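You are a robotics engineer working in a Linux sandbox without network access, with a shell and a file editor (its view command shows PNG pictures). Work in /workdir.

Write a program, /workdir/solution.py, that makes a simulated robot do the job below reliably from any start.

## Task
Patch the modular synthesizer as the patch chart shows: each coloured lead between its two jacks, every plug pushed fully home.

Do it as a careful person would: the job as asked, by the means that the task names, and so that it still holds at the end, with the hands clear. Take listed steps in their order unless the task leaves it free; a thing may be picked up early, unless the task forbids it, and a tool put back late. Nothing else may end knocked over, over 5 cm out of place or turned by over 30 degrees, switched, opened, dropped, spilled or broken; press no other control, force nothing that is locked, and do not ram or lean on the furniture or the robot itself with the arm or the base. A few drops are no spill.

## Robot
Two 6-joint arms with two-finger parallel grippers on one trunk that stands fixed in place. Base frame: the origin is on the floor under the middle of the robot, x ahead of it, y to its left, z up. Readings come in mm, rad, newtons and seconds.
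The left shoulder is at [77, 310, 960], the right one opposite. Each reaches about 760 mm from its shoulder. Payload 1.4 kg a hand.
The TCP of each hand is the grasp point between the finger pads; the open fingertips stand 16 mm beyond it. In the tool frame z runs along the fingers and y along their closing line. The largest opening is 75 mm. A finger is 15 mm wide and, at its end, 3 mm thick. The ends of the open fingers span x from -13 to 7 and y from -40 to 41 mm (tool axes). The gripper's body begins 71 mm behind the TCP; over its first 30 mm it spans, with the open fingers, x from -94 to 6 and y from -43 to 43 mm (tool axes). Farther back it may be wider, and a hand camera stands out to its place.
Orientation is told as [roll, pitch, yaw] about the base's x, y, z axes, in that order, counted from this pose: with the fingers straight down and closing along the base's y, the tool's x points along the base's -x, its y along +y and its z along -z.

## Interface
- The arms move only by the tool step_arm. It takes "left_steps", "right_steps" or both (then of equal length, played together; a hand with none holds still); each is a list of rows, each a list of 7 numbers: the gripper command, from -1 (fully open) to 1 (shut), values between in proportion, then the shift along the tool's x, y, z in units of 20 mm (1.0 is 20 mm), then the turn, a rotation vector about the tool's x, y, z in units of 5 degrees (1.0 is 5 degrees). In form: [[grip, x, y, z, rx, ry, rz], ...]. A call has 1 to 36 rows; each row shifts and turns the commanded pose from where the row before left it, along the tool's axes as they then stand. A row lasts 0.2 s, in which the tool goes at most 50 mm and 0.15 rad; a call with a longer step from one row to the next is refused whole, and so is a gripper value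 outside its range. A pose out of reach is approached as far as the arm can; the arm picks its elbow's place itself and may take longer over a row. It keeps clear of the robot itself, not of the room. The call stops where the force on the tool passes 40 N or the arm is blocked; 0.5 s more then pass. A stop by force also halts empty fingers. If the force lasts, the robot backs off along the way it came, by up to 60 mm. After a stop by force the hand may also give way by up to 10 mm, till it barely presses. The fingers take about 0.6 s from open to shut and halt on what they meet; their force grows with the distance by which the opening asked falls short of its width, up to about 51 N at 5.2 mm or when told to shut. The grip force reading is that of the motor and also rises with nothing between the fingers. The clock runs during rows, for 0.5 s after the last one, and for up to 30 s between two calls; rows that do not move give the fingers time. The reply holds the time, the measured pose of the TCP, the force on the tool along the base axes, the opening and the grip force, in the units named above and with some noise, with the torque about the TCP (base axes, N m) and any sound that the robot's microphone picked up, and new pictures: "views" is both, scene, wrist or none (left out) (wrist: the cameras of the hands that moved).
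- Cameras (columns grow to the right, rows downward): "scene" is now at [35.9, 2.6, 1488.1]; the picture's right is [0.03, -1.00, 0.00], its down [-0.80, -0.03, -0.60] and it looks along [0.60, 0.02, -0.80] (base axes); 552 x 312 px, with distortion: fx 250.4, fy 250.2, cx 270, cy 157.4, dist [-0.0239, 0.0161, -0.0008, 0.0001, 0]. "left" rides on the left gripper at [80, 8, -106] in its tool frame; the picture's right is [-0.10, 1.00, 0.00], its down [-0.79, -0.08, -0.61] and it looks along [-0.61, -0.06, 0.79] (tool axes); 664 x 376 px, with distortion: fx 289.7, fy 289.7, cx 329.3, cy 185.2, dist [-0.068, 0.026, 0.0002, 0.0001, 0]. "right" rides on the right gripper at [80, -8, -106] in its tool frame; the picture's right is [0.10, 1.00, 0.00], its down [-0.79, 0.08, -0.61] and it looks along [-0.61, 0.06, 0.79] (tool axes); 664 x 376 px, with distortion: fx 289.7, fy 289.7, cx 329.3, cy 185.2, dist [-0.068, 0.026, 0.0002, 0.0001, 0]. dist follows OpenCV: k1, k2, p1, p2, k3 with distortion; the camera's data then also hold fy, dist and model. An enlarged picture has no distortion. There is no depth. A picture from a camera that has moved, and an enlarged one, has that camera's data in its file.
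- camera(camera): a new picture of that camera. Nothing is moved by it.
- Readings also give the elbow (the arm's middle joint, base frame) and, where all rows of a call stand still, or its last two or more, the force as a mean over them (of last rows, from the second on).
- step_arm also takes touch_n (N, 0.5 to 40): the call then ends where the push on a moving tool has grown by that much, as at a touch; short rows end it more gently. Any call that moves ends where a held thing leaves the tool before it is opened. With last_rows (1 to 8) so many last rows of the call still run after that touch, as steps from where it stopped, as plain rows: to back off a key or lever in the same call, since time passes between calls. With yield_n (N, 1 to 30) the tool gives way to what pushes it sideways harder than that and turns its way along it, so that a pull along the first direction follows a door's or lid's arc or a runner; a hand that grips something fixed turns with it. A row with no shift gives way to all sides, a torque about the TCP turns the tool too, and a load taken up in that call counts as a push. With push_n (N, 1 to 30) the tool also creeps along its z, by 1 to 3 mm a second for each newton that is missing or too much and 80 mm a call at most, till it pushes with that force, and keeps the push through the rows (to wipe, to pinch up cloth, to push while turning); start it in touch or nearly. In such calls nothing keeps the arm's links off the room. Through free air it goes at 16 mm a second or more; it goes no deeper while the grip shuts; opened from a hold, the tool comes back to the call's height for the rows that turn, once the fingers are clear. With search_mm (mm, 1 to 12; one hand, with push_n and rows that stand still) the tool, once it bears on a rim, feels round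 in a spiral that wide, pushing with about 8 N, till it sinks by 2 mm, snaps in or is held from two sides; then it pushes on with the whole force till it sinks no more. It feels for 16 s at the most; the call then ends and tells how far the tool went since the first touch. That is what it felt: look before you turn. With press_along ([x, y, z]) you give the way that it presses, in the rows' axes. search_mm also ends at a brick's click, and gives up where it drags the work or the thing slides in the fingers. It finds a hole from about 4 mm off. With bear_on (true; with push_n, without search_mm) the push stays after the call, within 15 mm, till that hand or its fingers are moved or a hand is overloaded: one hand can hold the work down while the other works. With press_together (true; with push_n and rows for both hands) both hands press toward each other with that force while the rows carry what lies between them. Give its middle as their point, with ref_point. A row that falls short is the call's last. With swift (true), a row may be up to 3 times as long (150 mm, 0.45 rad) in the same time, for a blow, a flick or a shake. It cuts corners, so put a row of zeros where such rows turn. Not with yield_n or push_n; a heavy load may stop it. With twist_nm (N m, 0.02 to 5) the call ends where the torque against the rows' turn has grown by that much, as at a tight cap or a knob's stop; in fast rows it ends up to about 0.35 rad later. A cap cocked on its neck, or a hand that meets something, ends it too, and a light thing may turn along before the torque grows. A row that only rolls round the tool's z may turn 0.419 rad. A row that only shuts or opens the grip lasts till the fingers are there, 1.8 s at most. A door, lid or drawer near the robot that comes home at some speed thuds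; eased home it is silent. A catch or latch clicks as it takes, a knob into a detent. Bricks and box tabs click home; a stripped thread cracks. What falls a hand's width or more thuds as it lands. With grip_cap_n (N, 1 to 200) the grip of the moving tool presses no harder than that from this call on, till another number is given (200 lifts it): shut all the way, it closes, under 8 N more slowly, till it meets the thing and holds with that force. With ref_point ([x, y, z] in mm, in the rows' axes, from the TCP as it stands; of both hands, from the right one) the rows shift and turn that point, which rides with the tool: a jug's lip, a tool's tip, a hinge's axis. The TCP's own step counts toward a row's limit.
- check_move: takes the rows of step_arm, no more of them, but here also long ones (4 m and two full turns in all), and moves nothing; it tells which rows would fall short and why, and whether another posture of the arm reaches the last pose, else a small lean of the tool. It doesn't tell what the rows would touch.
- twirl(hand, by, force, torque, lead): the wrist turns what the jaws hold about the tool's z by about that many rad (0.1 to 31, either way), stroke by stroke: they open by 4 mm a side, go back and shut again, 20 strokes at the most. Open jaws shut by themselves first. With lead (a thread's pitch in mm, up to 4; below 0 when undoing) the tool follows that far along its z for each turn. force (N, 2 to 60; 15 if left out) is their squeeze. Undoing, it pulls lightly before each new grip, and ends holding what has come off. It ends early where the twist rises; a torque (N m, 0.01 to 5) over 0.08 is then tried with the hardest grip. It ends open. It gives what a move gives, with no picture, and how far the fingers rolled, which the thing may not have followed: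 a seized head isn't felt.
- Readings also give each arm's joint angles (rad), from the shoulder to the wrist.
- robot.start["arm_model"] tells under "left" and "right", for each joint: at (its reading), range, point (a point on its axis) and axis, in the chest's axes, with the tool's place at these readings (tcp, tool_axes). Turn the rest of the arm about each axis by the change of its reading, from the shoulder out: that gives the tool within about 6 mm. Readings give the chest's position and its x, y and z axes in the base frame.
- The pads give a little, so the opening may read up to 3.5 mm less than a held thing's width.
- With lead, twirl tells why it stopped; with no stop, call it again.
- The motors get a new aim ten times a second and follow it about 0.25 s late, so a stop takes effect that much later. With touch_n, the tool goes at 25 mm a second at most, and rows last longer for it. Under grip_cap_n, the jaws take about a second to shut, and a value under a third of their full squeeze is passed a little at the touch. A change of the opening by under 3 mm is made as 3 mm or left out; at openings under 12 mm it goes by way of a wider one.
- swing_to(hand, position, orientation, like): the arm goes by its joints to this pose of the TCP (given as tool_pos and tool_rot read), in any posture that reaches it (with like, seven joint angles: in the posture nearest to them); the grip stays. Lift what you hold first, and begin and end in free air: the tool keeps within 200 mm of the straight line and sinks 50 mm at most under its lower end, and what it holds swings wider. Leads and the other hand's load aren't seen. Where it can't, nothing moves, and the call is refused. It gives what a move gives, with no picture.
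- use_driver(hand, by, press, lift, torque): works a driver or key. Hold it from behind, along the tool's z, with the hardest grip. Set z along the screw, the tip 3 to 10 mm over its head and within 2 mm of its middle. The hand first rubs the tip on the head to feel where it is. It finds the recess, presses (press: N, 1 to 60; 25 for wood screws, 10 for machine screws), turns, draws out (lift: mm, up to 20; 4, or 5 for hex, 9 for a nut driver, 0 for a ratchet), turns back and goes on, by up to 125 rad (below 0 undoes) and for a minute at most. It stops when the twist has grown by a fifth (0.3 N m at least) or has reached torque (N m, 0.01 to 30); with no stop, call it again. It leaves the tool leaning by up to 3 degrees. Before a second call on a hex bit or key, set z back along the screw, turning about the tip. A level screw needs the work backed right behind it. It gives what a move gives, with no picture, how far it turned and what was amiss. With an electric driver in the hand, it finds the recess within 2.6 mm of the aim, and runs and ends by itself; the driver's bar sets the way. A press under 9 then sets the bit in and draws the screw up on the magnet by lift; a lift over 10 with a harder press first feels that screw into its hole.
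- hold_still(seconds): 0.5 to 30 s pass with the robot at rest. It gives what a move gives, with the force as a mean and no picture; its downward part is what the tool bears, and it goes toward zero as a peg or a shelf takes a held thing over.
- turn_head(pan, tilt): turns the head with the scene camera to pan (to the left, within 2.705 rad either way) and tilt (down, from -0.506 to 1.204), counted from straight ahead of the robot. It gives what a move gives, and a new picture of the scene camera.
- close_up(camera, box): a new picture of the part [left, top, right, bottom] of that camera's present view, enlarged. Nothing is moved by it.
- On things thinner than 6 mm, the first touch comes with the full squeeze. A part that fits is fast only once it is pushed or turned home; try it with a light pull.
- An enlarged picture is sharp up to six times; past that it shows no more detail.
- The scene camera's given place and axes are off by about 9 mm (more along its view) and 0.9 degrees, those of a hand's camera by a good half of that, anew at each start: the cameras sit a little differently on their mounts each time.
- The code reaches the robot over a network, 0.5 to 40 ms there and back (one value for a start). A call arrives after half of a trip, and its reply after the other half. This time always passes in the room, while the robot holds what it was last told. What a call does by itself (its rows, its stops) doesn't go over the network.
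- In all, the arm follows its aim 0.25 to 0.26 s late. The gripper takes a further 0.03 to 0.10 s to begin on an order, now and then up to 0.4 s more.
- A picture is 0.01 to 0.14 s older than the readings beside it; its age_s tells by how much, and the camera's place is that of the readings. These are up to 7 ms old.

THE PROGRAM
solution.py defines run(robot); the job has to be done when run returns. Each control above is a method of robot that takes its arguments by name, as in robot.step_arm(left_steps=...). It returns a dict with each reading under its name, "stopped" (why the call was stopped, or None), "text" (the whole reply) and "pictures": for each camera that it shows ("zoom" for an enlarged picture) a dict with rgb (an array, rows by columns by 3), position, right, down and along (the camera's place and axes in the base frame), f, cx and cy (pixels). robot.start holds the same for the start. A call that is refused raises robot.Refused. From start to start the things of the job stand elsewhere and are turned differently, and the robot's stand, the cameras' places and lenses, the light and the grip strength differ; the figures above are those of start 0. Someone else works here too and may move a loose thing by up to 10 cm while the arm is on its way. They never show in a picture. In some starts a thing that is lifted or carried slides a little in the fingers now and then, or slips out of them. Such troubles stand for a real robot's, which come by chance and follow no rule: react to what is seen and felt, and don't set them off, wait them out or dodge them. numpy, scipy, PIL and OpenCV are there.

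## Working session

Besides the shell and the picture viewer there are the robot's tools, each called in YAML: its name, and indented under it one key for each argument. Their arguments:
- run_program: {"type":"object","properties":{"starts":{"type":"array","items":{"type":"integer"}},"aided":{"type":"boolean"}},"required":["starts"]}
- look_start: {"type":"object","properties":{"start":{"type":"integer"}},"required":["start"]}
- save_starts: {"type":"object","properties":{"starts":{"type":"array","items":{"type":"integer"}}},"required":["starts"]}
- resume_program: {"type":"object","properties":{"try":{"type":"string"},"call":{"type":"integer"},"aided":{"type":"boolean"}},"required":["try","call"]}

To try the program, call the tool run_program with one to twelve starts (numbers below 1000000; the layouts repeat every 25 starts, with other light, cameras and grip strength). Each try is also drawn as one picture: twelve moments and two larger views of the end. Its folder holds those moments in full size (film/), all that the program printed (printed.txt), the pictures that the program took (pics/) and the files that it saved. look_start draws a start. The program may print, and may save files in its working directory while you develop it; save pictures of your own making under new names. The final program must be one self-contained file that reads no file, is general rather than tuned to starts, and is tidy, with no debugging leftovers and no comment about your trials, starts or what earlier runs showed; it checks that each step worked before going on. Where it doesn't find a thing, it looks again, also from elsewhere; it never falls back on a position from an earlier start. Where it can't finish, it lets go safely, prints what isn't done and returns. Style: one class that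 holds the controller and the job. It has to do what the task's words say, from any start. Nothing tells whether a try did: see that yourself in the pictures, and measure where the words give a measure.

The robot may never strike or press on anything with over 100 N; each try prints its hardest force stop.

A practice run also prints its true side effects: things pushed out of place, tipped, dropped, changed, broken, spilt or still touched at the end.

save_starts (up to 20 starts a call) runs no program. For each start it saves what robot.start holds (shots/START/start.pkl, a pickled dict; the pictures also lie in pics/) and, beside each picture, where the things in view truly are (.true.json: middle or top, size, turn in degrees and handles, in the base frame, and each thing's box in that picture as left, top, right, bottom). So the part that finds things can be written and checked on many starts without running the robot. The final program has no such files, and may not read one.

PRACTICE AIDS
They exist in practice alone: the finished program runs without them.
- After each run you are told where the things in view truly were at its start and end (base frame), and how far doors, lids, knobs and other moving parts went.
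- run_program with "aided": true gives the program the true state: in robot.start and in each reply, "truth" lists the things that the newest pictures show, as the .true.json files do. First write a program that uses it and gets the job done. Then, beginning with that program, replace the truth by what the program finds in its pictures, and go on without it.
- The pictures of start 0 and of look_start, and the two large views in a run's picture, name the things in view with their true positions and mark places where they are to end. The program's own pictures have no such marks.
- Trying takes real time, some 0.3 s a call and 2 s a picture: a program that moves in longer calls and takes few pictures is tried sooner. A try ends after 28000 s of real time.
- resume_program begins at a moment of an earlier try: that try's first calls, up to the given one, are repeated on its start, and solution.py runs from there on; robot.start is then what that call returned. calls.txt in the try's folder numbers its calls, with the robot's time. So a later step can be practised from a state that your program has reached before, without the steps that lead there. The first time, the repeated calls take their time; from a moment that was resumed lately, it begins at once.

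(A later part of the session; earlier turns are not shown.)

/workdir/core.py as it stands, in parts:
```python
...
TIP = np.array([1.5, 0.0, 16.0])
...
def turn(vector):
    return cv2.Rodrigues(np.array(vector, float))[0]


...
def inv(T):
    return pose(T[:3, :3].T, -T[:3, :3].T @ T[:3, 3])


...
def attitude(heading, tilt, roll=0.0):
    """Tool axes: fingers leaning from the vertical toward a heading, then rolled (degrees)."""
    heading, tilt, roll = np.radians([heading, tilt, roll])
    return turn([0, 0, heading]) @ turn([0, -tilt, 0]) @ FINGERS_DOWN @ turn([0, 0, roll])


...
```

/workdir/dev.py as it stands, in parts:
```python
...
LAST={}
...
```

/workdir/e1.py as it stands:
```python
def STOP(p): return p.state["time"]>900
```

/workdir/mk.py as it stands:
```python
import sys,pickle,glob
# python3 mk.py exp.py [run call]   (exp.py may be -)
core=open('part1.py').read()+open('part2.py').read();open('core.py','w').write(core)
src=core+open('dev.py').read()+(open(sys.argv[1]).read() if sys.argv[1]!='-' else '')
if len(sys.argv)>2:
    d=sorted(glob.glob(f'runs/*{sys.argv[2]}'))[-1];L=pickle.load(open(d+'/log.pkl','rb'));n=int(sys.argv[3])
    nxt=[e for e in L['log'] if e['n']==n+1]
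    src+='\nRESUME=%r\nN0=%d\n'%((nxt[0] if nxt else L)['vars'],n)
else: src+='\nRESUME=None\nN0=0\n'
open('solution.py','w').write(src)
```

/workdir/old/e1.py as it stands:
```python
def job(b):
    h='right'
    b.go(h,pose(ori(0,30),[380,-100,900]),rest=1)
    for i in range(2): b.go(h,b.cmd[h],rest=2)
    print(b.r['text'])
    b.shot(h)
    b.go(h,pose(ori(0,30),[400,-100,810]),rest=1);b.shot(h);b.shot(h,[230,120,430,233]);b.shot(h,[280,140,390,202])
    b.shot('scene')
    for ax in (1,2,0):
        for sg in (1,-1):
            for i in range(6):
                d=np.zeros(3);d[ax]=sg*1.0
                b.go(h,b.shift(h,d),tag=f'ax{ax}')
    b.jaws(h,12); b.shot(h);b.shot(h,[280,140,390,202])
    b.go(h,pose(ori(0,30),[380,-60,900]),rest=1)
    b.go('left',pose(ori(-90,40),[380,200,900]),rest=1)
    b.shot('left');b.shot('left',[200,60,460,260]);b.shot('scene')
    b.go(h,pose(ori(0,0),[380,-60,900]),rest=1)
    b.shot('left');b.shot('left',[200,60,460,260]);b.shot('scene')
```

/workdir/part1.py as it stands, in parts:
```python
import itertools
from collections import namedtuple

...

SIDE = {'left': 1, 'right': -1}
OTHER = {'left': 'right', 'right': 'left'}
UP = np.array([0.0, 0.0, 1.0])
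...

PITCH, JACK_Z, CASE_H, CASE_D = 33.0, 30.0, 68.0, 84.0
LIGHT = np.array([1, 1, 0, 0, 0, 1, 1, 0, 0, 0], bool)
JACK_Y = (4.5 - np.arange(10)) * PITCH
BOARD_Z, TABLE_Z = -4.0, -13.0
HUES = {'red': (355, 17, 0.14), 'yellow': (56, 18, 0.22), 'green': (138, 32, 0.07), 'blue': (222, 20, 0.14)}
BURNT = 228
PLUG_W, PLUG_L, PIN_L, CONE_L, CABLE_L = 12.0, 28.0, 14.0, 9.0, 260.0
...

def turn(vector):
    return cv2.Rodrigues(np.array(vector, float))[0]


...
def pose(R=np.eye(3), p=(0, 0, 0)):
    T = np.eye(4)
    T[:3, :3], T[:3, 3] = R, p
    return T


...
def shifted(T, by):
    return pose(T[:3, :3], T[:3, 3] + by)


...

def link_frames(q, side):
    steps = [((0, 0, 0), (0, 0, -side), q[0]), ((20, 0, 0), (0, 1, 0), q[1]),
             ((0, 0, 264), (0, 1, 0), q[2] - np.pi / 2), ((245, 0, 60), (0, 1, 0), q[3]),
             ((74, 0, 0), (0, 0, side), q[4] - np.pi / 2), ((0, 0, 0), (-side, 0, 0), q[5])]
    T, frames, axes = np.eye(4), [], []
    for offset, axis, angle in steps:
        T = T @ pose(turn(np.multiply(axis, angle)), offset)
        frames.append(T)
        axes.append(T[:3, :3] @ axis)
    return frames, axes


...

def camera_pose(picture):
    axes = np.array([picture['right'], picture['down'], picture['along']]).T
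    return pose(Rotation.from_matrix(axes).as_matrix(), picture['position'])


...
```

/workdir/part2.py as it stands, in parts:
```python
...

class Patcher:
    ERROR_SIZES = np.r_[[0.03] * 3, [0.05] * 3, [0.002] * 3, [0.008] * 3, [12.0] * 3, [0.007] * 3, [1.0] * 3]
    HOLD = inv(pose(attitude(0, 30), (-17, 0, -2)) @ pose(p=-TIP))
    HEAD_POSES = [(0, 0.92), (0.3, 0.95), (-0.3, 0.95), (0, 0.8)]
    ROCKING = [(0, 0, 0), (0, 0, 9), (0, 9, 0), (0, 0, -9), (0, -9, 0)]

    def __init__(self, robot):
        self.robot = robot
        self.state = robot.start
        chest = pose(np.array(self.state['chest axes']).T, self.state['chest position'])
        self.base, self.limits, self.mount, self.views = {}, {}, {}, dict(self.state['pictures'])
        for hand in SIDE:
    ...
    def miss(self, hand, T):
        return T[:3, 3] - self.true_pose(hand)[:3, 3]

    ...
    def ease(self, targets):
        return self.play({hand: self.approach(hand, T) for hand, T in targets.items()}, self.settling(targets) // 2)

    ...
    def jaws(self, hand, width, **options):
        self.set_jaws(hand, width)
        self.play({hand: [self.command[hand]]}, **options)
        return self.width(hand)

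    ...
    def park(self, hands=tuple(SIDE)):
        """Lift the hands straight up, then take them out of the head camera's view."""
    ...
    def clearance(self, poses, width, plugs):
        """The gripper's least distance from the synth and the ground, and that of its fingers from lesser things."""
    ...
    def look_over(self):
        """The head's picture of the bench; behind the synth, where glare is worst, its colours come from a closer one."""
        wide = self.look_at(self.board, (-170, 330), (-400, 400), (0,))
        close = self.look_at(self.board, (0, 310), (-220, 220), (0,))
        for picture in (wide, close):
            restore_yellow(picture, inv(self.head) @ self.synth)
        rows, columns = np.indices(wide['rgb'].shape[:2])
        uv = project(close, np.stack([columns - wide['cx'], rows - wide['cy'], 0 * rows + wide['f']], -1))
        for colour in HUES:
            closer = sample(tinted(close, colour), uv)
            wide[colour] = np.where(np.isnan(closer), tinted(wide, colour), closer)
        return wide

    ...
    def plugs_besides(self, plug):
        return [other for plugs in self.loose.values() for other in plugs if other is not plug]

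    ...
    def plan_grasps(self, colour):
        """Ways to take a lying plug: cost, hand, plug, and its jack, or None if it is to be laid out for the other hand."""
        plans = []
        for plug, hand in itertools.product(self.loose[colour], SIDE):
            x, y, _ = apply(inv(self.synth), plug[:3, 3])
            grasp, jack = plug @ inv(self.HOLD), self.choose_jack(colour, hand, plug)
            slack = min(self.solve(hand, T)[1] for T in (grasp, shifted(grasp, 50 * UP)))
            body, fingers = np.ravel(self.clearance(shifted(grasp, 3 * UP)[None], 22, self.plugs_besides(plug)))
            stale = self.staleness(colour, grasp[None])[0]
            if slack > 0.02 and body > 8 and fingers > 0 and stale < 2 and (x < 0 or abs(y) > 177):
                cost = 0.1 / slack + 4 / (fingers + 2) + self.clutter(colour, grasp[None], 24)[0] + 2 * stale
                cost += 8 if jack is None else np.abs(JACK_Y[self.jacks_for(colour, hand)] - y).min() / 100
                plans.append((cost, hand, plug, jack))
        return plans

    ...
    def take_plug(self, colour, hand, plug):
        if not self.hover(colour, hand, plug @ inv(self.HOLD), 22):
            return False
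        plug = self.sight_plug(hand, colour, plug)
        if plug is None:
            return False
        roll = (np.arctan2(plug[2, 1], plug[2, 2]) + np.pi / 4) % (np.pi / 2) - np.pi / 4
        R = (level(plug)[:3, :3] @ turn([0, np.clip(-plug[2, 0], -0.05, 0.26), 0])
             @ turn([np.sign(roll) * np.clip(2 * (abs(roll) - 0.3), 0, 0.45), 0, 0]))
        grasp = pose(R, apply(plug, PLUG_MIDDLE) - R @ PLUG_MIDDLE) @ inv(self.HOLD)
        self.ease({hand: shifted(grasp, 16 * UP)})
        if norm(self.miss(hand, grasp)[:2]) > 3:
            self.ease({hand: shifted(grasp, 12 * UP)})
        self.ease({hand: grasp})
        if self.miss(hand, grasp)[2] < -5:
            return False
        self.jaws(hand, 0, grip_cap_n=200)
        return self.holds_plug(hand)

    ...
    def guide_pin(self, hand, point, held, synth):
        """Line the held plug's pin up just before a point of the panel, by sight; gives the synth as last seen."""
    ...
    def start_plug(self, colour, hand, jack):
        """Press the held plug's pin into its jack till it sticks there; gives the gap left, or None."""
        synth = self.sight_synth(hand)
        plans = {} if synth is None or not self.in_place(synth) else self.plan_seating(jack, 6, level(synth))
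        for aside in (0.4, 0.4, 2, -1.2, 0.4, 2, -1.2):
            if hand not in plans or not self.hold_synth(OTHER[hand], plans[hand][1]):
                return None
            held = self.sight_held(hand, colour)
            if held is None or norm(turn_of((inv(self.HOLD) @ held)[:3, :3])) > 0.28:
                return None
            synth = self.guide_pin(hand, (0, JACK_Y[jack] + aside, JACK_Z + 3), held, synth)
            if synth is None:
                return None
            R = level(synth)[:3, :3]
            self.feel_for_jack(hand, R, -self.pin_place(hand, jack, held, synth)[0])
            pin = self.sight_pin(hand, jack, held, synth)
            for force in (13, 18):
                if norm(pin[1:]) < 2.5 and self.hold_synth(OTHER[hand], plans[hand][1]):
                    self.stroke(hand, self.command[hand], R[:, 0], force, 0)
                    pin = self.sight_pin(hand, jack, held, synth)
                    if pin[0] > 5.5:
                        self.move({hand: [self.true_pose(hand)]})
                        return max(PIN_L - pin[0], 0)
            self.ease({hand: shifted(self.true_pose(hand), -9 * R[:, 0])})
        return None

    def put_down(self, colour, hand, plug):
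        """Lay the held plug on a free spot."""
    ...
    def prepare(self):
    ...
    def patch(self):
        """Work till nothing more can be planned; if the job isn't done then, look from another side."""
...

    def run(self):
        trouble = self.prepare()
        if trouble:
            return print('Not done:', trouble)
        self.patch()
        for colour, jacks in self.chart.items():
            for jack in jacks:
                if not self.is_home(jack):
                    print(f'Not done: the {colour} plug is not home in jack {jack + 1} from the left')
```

View /tmp/m.png

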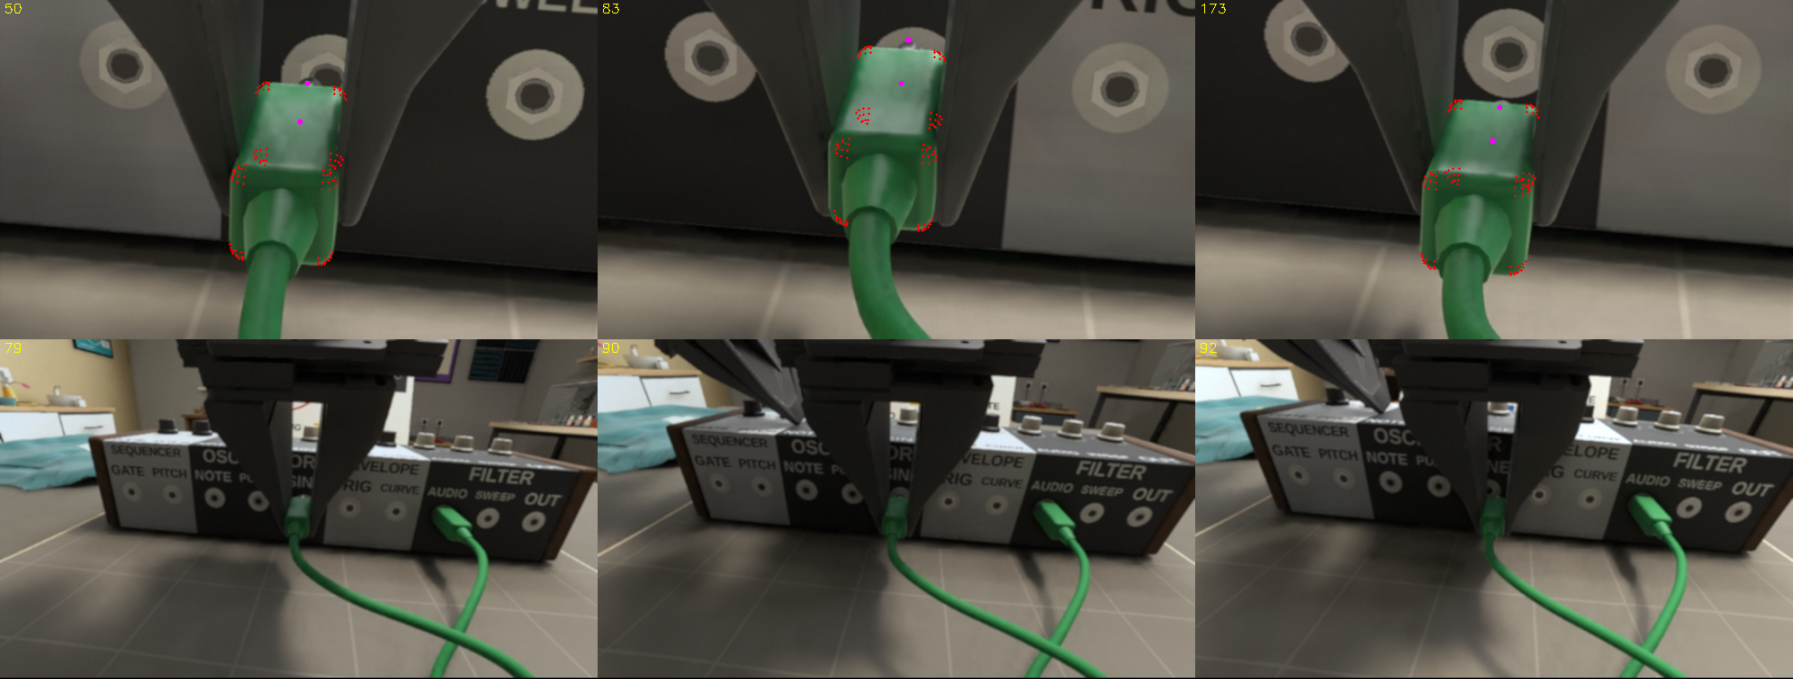

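```bash
cd /workdir && cp part1.py old/part1_039.py && cp part2.py old/part2_039.py && python3 - <<'E'
s=open('part2.py').read()
def rep(old,new):
    global s
    assert s.count(old)==1,old
    s=s.replace(old,new)
rep("""            body, fingers = np.ravel(self.clearance(shifted(grasp, 3 * UP)[None], 22, self.plugs_besides(plug)))
""","""            descent = np.array([shifted(grasp, height * UP) for height in (3, 16, 29)])
            body, fingers = np.min(self.clearance(descent, 22, self.plugs_besides(plug)), 1)
""")
rep("""        self.ease({hand: shifted(grasp, 16 * UP)})
        if norm""","""        self.ease({hand: shifted(grasp, 16 * UP)})
        if self.miss(hand, grasp)[2] < -25:
            return False
        if norm""")
rep("""        for aside in (0.4, 0.4, 2, -1.2, 0.4, 2, -1.2):
""","""        overreach = 0
        for aside in (0.4, 0.4, 0.4, 2, -1.2, 2, -1.2):
""")
rep("""            synth = self.guide_pin(hand, (0, JACK_Y[jack] + aside""","""            held = held @ pose(p=(-overreach, 0, 0))
            synth = self.guide_pin(hand, (0, JACK_Y[jack] + aside""")
rep("""                        return max(PIN_L - pin[0], 0)
""","""                        return max(PIN_L - pin[0], 0)
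            if norm(pin[1:]) > 3:
                # The pin rests on the panel, which tells how far it really stands out of the fingers.
                overreach = np.clip(overreach + 0.6 * pin[0], -2, 5)
""")
open('part2.py','w').write(s)
E
grep -h -A3 "  plug " runs/03[79]_*/dev.txt | grep -A1 "  plug " | grep ease | sed 's/.*miss//' | tr -d '[]' | awk '{print $3}' | sort -n | awk '{a[NR]=$1}END{print NR,a[1],a[2],a[3],a[4],a[5],a[6],a[7],a[8],a[9],a[10],a[int(NR/2)],a[NR]}'
cat > e7.py <<'E'
def STOP(p): return True
def job(p):
    p.snapped=False
    print(p.start_plug('green','right',4))
E
python3 mk.py e7.py 039_start312 78
```

```text
212 -16.9 -12. -3.7 -3.4 -3. -2.7 -1.8 -1.8 -1.5 -1.4 0. 3.3
```

resume_program:
  try: "039_start312"
  call: 78

```text
start 312: the program ran to its end; ended at 119 s after 18 calls; force stops 0; side effects: patch case is still touched; patch green a is still touched; picture: runs/040_start312/film.png
truly, at the start (base frame, mm): red patch lead middle [628.0, 23.0, 752.0]; patch plug middle [714.0, 42.0, 755.0], turned -92.0 degrees; patch plug middle [712.0, -2.0, 755.0], turned -92.0 degrees; yellow patch lead middle [630.0, 114.0, 752.0]; patch plug middle [717.0, 132.0, 755.0], turned -92.0 degrees; patch plug middle [715.0, 88.0, 755.0], turned -92.0 degrees; green patch lead middle [622.0, -157.0, 752.0]; patch plug middle [708.0, -138.0, 755.0], turned -92.0 degrees; patch plug middle [707.0, -182.0, 755.0], turned -92.0 degrees; blue patch lead middle [625.0, -67.0, 752.0]; patch plug middle [711.0, -48.0, 755.0], turned -92.0 degrees; patch plug middle [710.0, -92.0, 755.0], turned -92.0 degrees; modular synthesizer middle [494.0, -18.0, 791.0], turned -92.0 degrees; synthesizer work board middle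 [536.0, -19.0, 744.0], turned -92.0 degrees
truly, at the end (base frame, mm): red patch lead middle [628.0, 23.0, 752.0]; patch plug middle [714.0, 42.0, 755.0], turned -92.0 degrees; patch plug middle [713.0, -2.0, 755.0], turned -92.0 degrees; yellow patch lead middle [631.0, 114.0, 752.0]; patch plug middle [717.0, 132.0, 755.0], turned -92.0 degrees; patch plug middle [716.0, 88.0, 755.0], turned -92.0 degrees; green patch lead middle [363.0, -47.0, 778.0]; patch plug middle [435.0, 1.0, 783.0], turned 87.0 degrees; patch plug middle [437.0, -99.0, 783.0], turned 88.0 degrees; blue patch lead middle [625.0, -67.0, 752.0]; patch plug middle [711.0, -47.0, 755.0], turned -92.0 degrees; patch plug middle [710.0, -92.0, 755.0], turned -92.0 degrees; modular synthesizer middle [494.0, -18.0, 791.0], turned -92.0 degrees; synthesizer work board middle [537.0, -19.0, 744.0], turned -92.0 degrees; patch chart middle [919.0, 0.0, 873.0], turned -101.0 degrees; teal t-shirt middle [752.0, 420.0, 751.0], its own corners (two of the hem, then the upper outer ends) [[595.0, 374.0, 749.0], [595.0, 466.0, 750.0], [697.0, 520.0, 750.0], [697.0, 319.0, 750.0]], the middle of its top edge [569.0, 420.0, 742.0], 28% lying open
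seated {7} []
```

```bash
cd /workdir && grep -v ease runs/040_start312/dev.txt | cut -c1-150 | tail -16
```

```text
[81 t102] START_PLUG green right 4
[82 t102]   synth by right [-0.   0.4  0.6] [ 0.  -0.1 -0.1] 
[86 t108]   held foot [17.6  1.4  7. ] rot [ 0.1 -5.1  1. ]
[87 t108]   synth by right [-0.2  0.2  0.8] [ 0.1  0.  -0. ] pin [-13.2  17.3  39.4] [-38.6  17.   37. ] hd1 pitch-5.4
[89 t109]   synth by right [ 1.2 -1.2  0.4] [ 0.2 -0.  -0.2] pin [-7.2 15.9 32.6] [-32.7  15.9  32.5] hd0 pitch-0.1
[91 t110]   synth by right [ 1.2 -1.5  0.1] [ 0.  -0.1 -0.3] pin [-2.5 16.9 33.3] [-28.   16.8  33.3] hd0 pitch-0.0
[92 t114]    feel r tip[-24.5  15.   23.9] lag[ 3.7 -0.4 -3. ] w11.0
[93 t114]   synth by right [ 1.2 -1.2  0.4] [ 0.2  0.  -0.3] pin [ 6.3 17.3 29. ] [-19.2  17.3  29. ] hd0 pitch-0.1
[94 t118]    stroke 13 0 True r tip[-19.5  16.6  23.6] lag[ 8.4  1.2 -3.4] w11.0[2.2, 1.5, -2.6] | l tip[26.6 90.9 70.9] lag[ 8.7 -6.5 14.5] w0.0[-5.2
[95 t118]   synth by right [-0.1  0.3  0.6] [ 0.1  0.1 -0. ] pin [12.5 17.3 29.1] [-13.   17.4  28.5] hd-0 pitch-1.3
[96 t119]  -> 1.5186351329541097
1.5186351329541097
```

```bash
cd /workdir && cat > e7.py <<'E'
def STOP(p): return True
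def job(p):
    p.snapped=False
    p.sight_held=lambda h,c:LAST.setdefault('H',inv(pose(attitude(0,30))@pose(p=-TIP))@pose(turn(np.radians([0.1,-7,1])),(21,1.6,5.9)))
    print(p.start_plug('green','right',4))
E
python3 mk.py e7.py 039_start312 78
```

```text
(no output)
```

resume_program:
  try: "039_start312"
  call: 78

```text
start 312: the program ran to its end; ended at 138 s after 49 calls; force stops 0; side effects: patch case is still touched; patch green a is still touched; picture: runs/041_start312/film.png
truly, at the start (base frame, mm): red patch lead middle [628.0, 23.0, 752.0]; patch plug middle [714.0, 42.0, 755.0], turned -92.0 degrees; patch plug middle [712.0, -2.0, 755.0], turned -92.0 degrees; yellow patch lead middle [630.0, 114.0, 752.0]; patch plug middle [717.0, 132.0, 755.0], turned -92.0 degrees; patch plug middle [715.0, 88.0, 755.0], turned -92.0 degrees; green patch lead middle [622.0, -157.0, 752.0]; patch plug middle [708.0, -138.0, 755.0], turned -92.0 degrees; patch plug middle [707.0, -182.0, 755.0], turned -92.0 degrees; blue patch lead middle [625.0, -67.0, 752.0]; patch plug middle [711.0, -48.0, 755.0], turned -92.0 degrees; patch plug middle [710.0, -92.0, 755.0], turned -92.0 degrees; modular synthesizer middle [494.0, -18.0, 791.0], turned -92.0 degrees; synthesizer work board middle [536.0, -19.0, 744.0], turned -92.0 degrees
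truly, at the end (base frame, mm): red patch lead middle [628.0, 23.0, 752.0]; patch plug middle [714.0, 42.0, 755.0], turned -92.0 degrees; patch plug middle [713.0, -2.0, 755.0], turned -92.0 degrees; yellow patch lead middle [631.0, 114.0, 752.0]; patch plug middle [717.0, 132.0, 755.0], turned -92.0 degrees; patch plug middle [716.0, 88.0, 755.0], turned -92.0 degrees; green patch lead middle [362.0, -47.0, 780.0]; patch plug middle [434.0, 1.0, 784.0], turned 87.0 degrees; patch plug middle [437.0, -99.0, 783.0], turned 87.0 degrees; blue patch lead middle [625.0, -67.0, 752.0]; patch plug middle [711.0, -47.0, 755.0], turned -92.0 degrees; patch plug middle [710.0, -92.0, 755.0], turned -92.0 degrees; modular synthesizer middle [494.0, -18.0, 791.0], turned -92.0 degrees; synthesizer work board middle [537.0, -19.0, 744.0], turned -92.0 degrees; patch chart middle [919.0, 0.0, 873.0], turned -101.0 degrees; teal t-shirt middle [752.0, 420.0, 751.0], its own corners (two of the hem, then the upper outer ends) [[595.0, 374.0, 749.0], [595.0, 466.0, 750.0], [697.0, 520.0, 750.0], [697.0, 319.0, 750.0]], the middle of its top edge [569.0, 420.0, 742.0], 28% lying open
seated {7} []
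```

```bash
cd /workdir && grep -v ease runs/041_start312/dev.txt | cut -c1-150 | tail -36
```

```text
[81 t102] START_PLUG green right 4
[82 t102]   synth by right [0.  0.3 0.6] [ 0.  -0.2 -0.1] 
[86 t107]   synth by right [0.  0.3 0.5] [ 0.1 -0.1 -0. ] pin [-9.8 17.4 39. ] [-35.1  17.2  35.8] hd1 pitch-7.2
[88 t108]   synth by right [ 0.3 -1.6  0.1] [ 0.   0.1 -0.2] pin [-7.  16.2 32.2] [-32.5  16.1  32.2] hd0 pitch0.1
[90 t109]   synth by right [ 1.1 -1.1  0.1] [ 0.1 -0.1 -0.3] pin [-3.3 17.4 34.3] [-28.8  17.3  34.4] hd0 pitch0.2
[91 t113]    feel r tip[-32.5  10.9  21.7] lag[-1.1 -4.  -7.6] w11.0
[92 t113]   synth by right [-0.3  0.8  0.3] [ 0.1 -0.   0.1] pin [ 3.5 11.3 24. ] [-22.   11.4  24.4] hd-0 pitch1.0
[94 t114]   synth by right [0.3 0.7 0.7] [ 0.1 -0.2 -0.1] pin [-2.5 15.4 29.5] [-28.   15.4  29.5] hd0 pitch0.1
[96 t115]   synth by right [0.6 0.6 1.1] [ 0.1 -0.2 -0. ] pin [-3.2 14.7 31.6] [-28.7  14.7  31.8] hd0 pitch0.4
[98 t116]   synth by right [-0.1  0.7 -0.1] [-0.1 -0.1 -0. ] pin [ 0.7 18.7 37.9] [-24.8  18.8  37.9] hd-0 pitch0.0
[100 t116]   synth by right [0.5 0.6 1.1] [ 0.1 -0.2 -0.1] pin [-5.4 15.2 29. ] [-30.9  15.3  29.2] hd-0 pitch0.4
[102 t117]   synth by right [0.1 1.1 0.6] [ 0.1 -0.2  0.1] pin [-4.6 17.5 35.1] [-30.1  17.5  35.1] hd0 pitch-0.0
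[104 t118]   synth by right [ 1.4 -1.2  0.2] [ 0.1 -0.  -0.3] pin [-1.2 19.7 35.2] [-26.7  19.6  35.1] hd0 pitch-0.2
[106 t119]   synth by right [ 1.4 -1.   0.3] [ 0.1 -0.  -0.3] pin [-1.1 14.4 29.7] [-26.6  14.4  29.6] hd-0 pitch-0.2
[107 t123]    feel r tip[-30.1   9.6  20.7] lag[-1.5 -3.6 -5.6] w11.0
[108 t123]   synth by right [-0.1  1.3  0.7] [ 0.1 -0.1 -0.1] pin [ 5.6  9.5 22.9] [-19.9   9.6  23.2] hd-0 pitch0.7
[110 t124]   synth by right [0.  0.8 0.9] [ 0.1 -0.1 -0.1] pin [ 1.3 13.1 28.2] [-24.2  13.1  28.2] hd-0 pitch0.1
[112 t125]   synth by right [0.3 0.8 1.1] [ 0.1 -0.2 -0. ] pin [-4.8 16.1 31.5] [-30.3  16.1  31.7] hd0 pitch0.5
[114 t126]   synth by right [ 1.3 -1.1 -0.4] [ 0.   0.  -0.3] pin [ 1.7 19.6 35.9] [-23.8  19.6  35.9] hd0 pitch-0.1
[116 t126]   synth by right [ 1.2 -0.9  0. ] [ 0.1 -0.  -0.2] pin [ 3.6 15.  33.1] [-21.9  15.1  33. ] hd-0 pitch-0.1
[118 t127]   synth by right [-0.2  0.9  0.2] [ 0.1  0.  -0. ] pin [ 1.8 15.4 31.6] [-23.7  15.6  31.6] hd-0 pitch0.0
[120 t128]   synth by right [-0.1  1.   0.3] [ 0.2 -0.   0. ] pin [-0.5 15.2 31. ] [-26.   15.3  31.2] hd-0 pitch0.4
[122 t129]   synth by right [-0.1  1.   0.1] [ 0.1  0.  -0. ] pin [ 1.4 17.2 33.9] [-24.1  17.3  34. ] hd-0 pitch0.2
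[123 t133]    feel r tip[-26.8  16.5  25.4] lag[-0.4 -0.9 -3.9] w11.0
[124 t133]   synth by right [0.4 0.7 0.2] [ 0.1 -0.1 -0.1] pin [ 8.4 16.8 28.3] [-17.1  17.   28.4] hd-0 pitch0.2
[125 t137]    stroke 13 0 True r tip[-21.5  17.4  24.7] lag[ 4.8 -0.1 -4.6] w11.0[-0.7, -1.0, -3.9] | l tip[25.4 90.2 71.4] lag[ 8.1 -6.  15.3] w0.0[6
[126 t137]   synth by right [-0.3  1.1  0.6] [ 0.1  0.1 -0. ] pin [14.4 17.3 27.9] [-11.1  17.5  27.5] hd-1 pitch-0.8
[127 t138]  -> 3.831336568325426
3.831336568325426
```

```bash
cd /workdir && python3 - <<'E'
s=open('part1.py').read()
def rep(old,new):
    global s
    assert s.count(old)==1,old
    s=s.replace(old,new)
rep("import itertools\n",'''"""Patch a modular synthesizer as its chart shows.

The head reads the chart and finds the synth and the leads. Each lead is carried by its cable to the front of the
synth. There each plug is picked up, guided into its jack by the hand's camera and pushed home, while the other hand
holds the synth down. After every step the head looks again, and the next step is planned from what it sees.

Lengths are in mm, and poses are 4 x 4 matrices. The synth's frame has its origin at the foot of the front panel's
middle, with x into the case, y to the left and z up. Jacks are counted from the left.
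"""
import itertools
''')
rep("SIDE = {'left'","# The robot: points on the hand in the tool's axes, the arm's working room, its joints' give (N m / rad) and play (rad).\nSIDE = {'left'")
rep("PITCH, JACK_Z, CASE_H","# The synth: its sizes, which jacks sit on light panels, and the levels of the work board and the table under it.\nPITCH, JACK_Z, CASE_H")
rep("HUES = {","\n# The leads: hue, its tolerance and the least saturation; the grey level of glare; the sizes of plug and cable.\nHUES = {")
rep("def turn(vector):","# ---- geometry\n\ndef turn(vector):")
rep("def camera_pose(picture):","# ---- pictures\n\ndef camera_pose(picture):")
rep("def link_frames(q, side):","# ---- kinematics\n\ndef link_frames(q, side):")
open('part1.py','w').write(s)
s=open('part2.py').read()
rep('''"""The head's picture of the bench; behind the synth, where glare is worst, its colours come from a closer one."""''','''"""The head's picture of the bench; round the synth and behind it, the colours come from a closer picture."""''')
rep("class Patcher:\n",'''class Patcher:
    """Drives both arms by a model that it calibrates by sight, and does the job with them."""

''')
rep('''    def run(self):
        trouble = self.prepare()
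        if trouble:
            return print('Not done:', trouble)
        self.patch()
        for colour, jacks in self.chart.items():
''','''    def let_go(self):
        for hand in SIDE:
            self.jaws(hand, 24)
        self.park()

    def run(self):
        try:
            trouble = self.prepare()
            if not trouble:
                self.patch()
        except self.robot.Refused as refusal:
            trouble = f'the robot refused a call ({refusal})'
            self.let_go()
        if trouble:
            print('Not done:', trouble)
        for colour, jacks in (self.chart or {}).items():
''')
open('part2.py','w').write(s)
open('final.py','w').write('''core=open('part1.py').read()+open('part2.py').read()
open('solution.py','w').write(core.rstrip('\\n')+'\\n\\n\\ndef run(robot):\\n    Patcher(robot).run()\\n')
''')
E
python3 mk.py e1.py; python3 mock.py 007_start1 | grep "!!!\|Error\|^{" | grep -v "in synth" | cut -c1-200; python3 final.py; python3 -m pyflakes solution.py 2>&1 | head; awk 'length>125' solution.py | wc -l; sed -n 1,45p solution.py; tail -8 solution.py; python3 - <<'E'
import ast,re
src=open('/workdir/solution.py').read();t=ast.parse(src)
names=[n.name for n in ast.walk(t) if isinstance(n,ast.FunctionDef)]+[x.id for n in t.body if isinstance(n,ast.Assign) for tt in n.targets for x in ast.walk(tt) if isinstance(x,ast.Name)]
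print([n for n in names if len(re.findall(r'\b'+n+r'\b',src))<2])
E
```

```text
{2: 0, 1: 0, 7: 0, 4: 0, 0: 0, 5: 0, 8: 0, 6: 0} {0, 1, 2, 4, 5, 6, 7, 8} 433.1999999999987 268
python3.13: No module named pyflakes
2
"""Patch a modular synthesizer as its chart shows.

The head reads the chart and finds the synth and the leads. Each lead is carried by its cable to the front of the
synth. There each plug is picked up, guided into its jack by the hand's camera and pushed home, while the other hand
holds the synth down. After every step the head looks again, and the next step is planned from what it sees.

Lengths are in mm, and poses are 4 x 4 matrices. The synth's frame has its origin at the foot of the front panel's
middle, with x into the case, y to the left and z up. Jacks are counted from the left.
"""
import itertools
from collections import namedtuple

import cv2
import numpy as np
from numpy.linalg import norm
from scipy.optimize import least_squares
from scipy.spatial.transform import Rotation

# The robot: points on the hand in the tool's axes, the arm's working room, its joints' give (N m / rad) and play (rad).
SIDE = {'left': 1, 'right': -1}
OTHER = {'left': 'right', 'right': 'left'}
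UP = np.array([0.0, 0.0, 1.0])
FINGERS_DOWN = np.diag([-1.0, 1.0, -1.0])
TIP = np.array([1.5, 0.0, 16.0])
HEEL = np.array([7.0, 0.0, 16.0])
HAND_CAMERA = np.array([88.0, 0.0, -117.0])
MAX_STRETCH, STAND_FRONT, MAX_LAG, HOVER = 510.0, 190.0, 200.0, 40.0
JOINT_STIFFNESS = np.array([72.0, 75, 76, 9.7, 9.5, 10])
JOINT_PLAY = np.array([4.0, 8, 5, 6, 3, 2]) / 1000

# The synth: its sizes, which jacks sit on light panels, and the levels of the work board and the table under it.
PITCH, JACK_Z, CASE_H, CASE_D = 33.0, 30.0, 68.0, 84.0
LIGHT = np.array([1, 1, 0, 0, 0, 1, 1, 0, 0, 0], bool)
JACK_Y = (4.5 - np.arange(10)) * PITCH
BOARD_Z, TABLE_Z = -4.0, -13.0

# The leads: hue, its tolerance and the least saturation; the grey level of glare; the sizes of plug and cable.
HUES = {'red': (355, 17, 0.14), 'yellow': (56, 18, 0.22), 'green': (138, 32, 0.07), 'blue': (222, 20, 0.14)}
BURNT = 228
PLUG_W, PLUG_L, PIN_L, CONE_L, CABLE_L = 12.0, 28.0, 14.0, 9.0, 260.0
PLUG_MIDDLE = np.array([-PLUG_L / 2, 0, 0])


# ---- geometry

        for colour, jacks in (self.chart or {}).items():
            for jack in jacks:
                if not self.is_home(jack):
                    print(f'Not done: the {colour} plug is not home in jack {jack + 1} from the left')


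def run(robot):
    Patcher(robot).run()
['__init__']
```

```bash
cd /workdir && cp solution.py old/final_a.py && python3 mk.py e1.py
```

```text
(no output)
```

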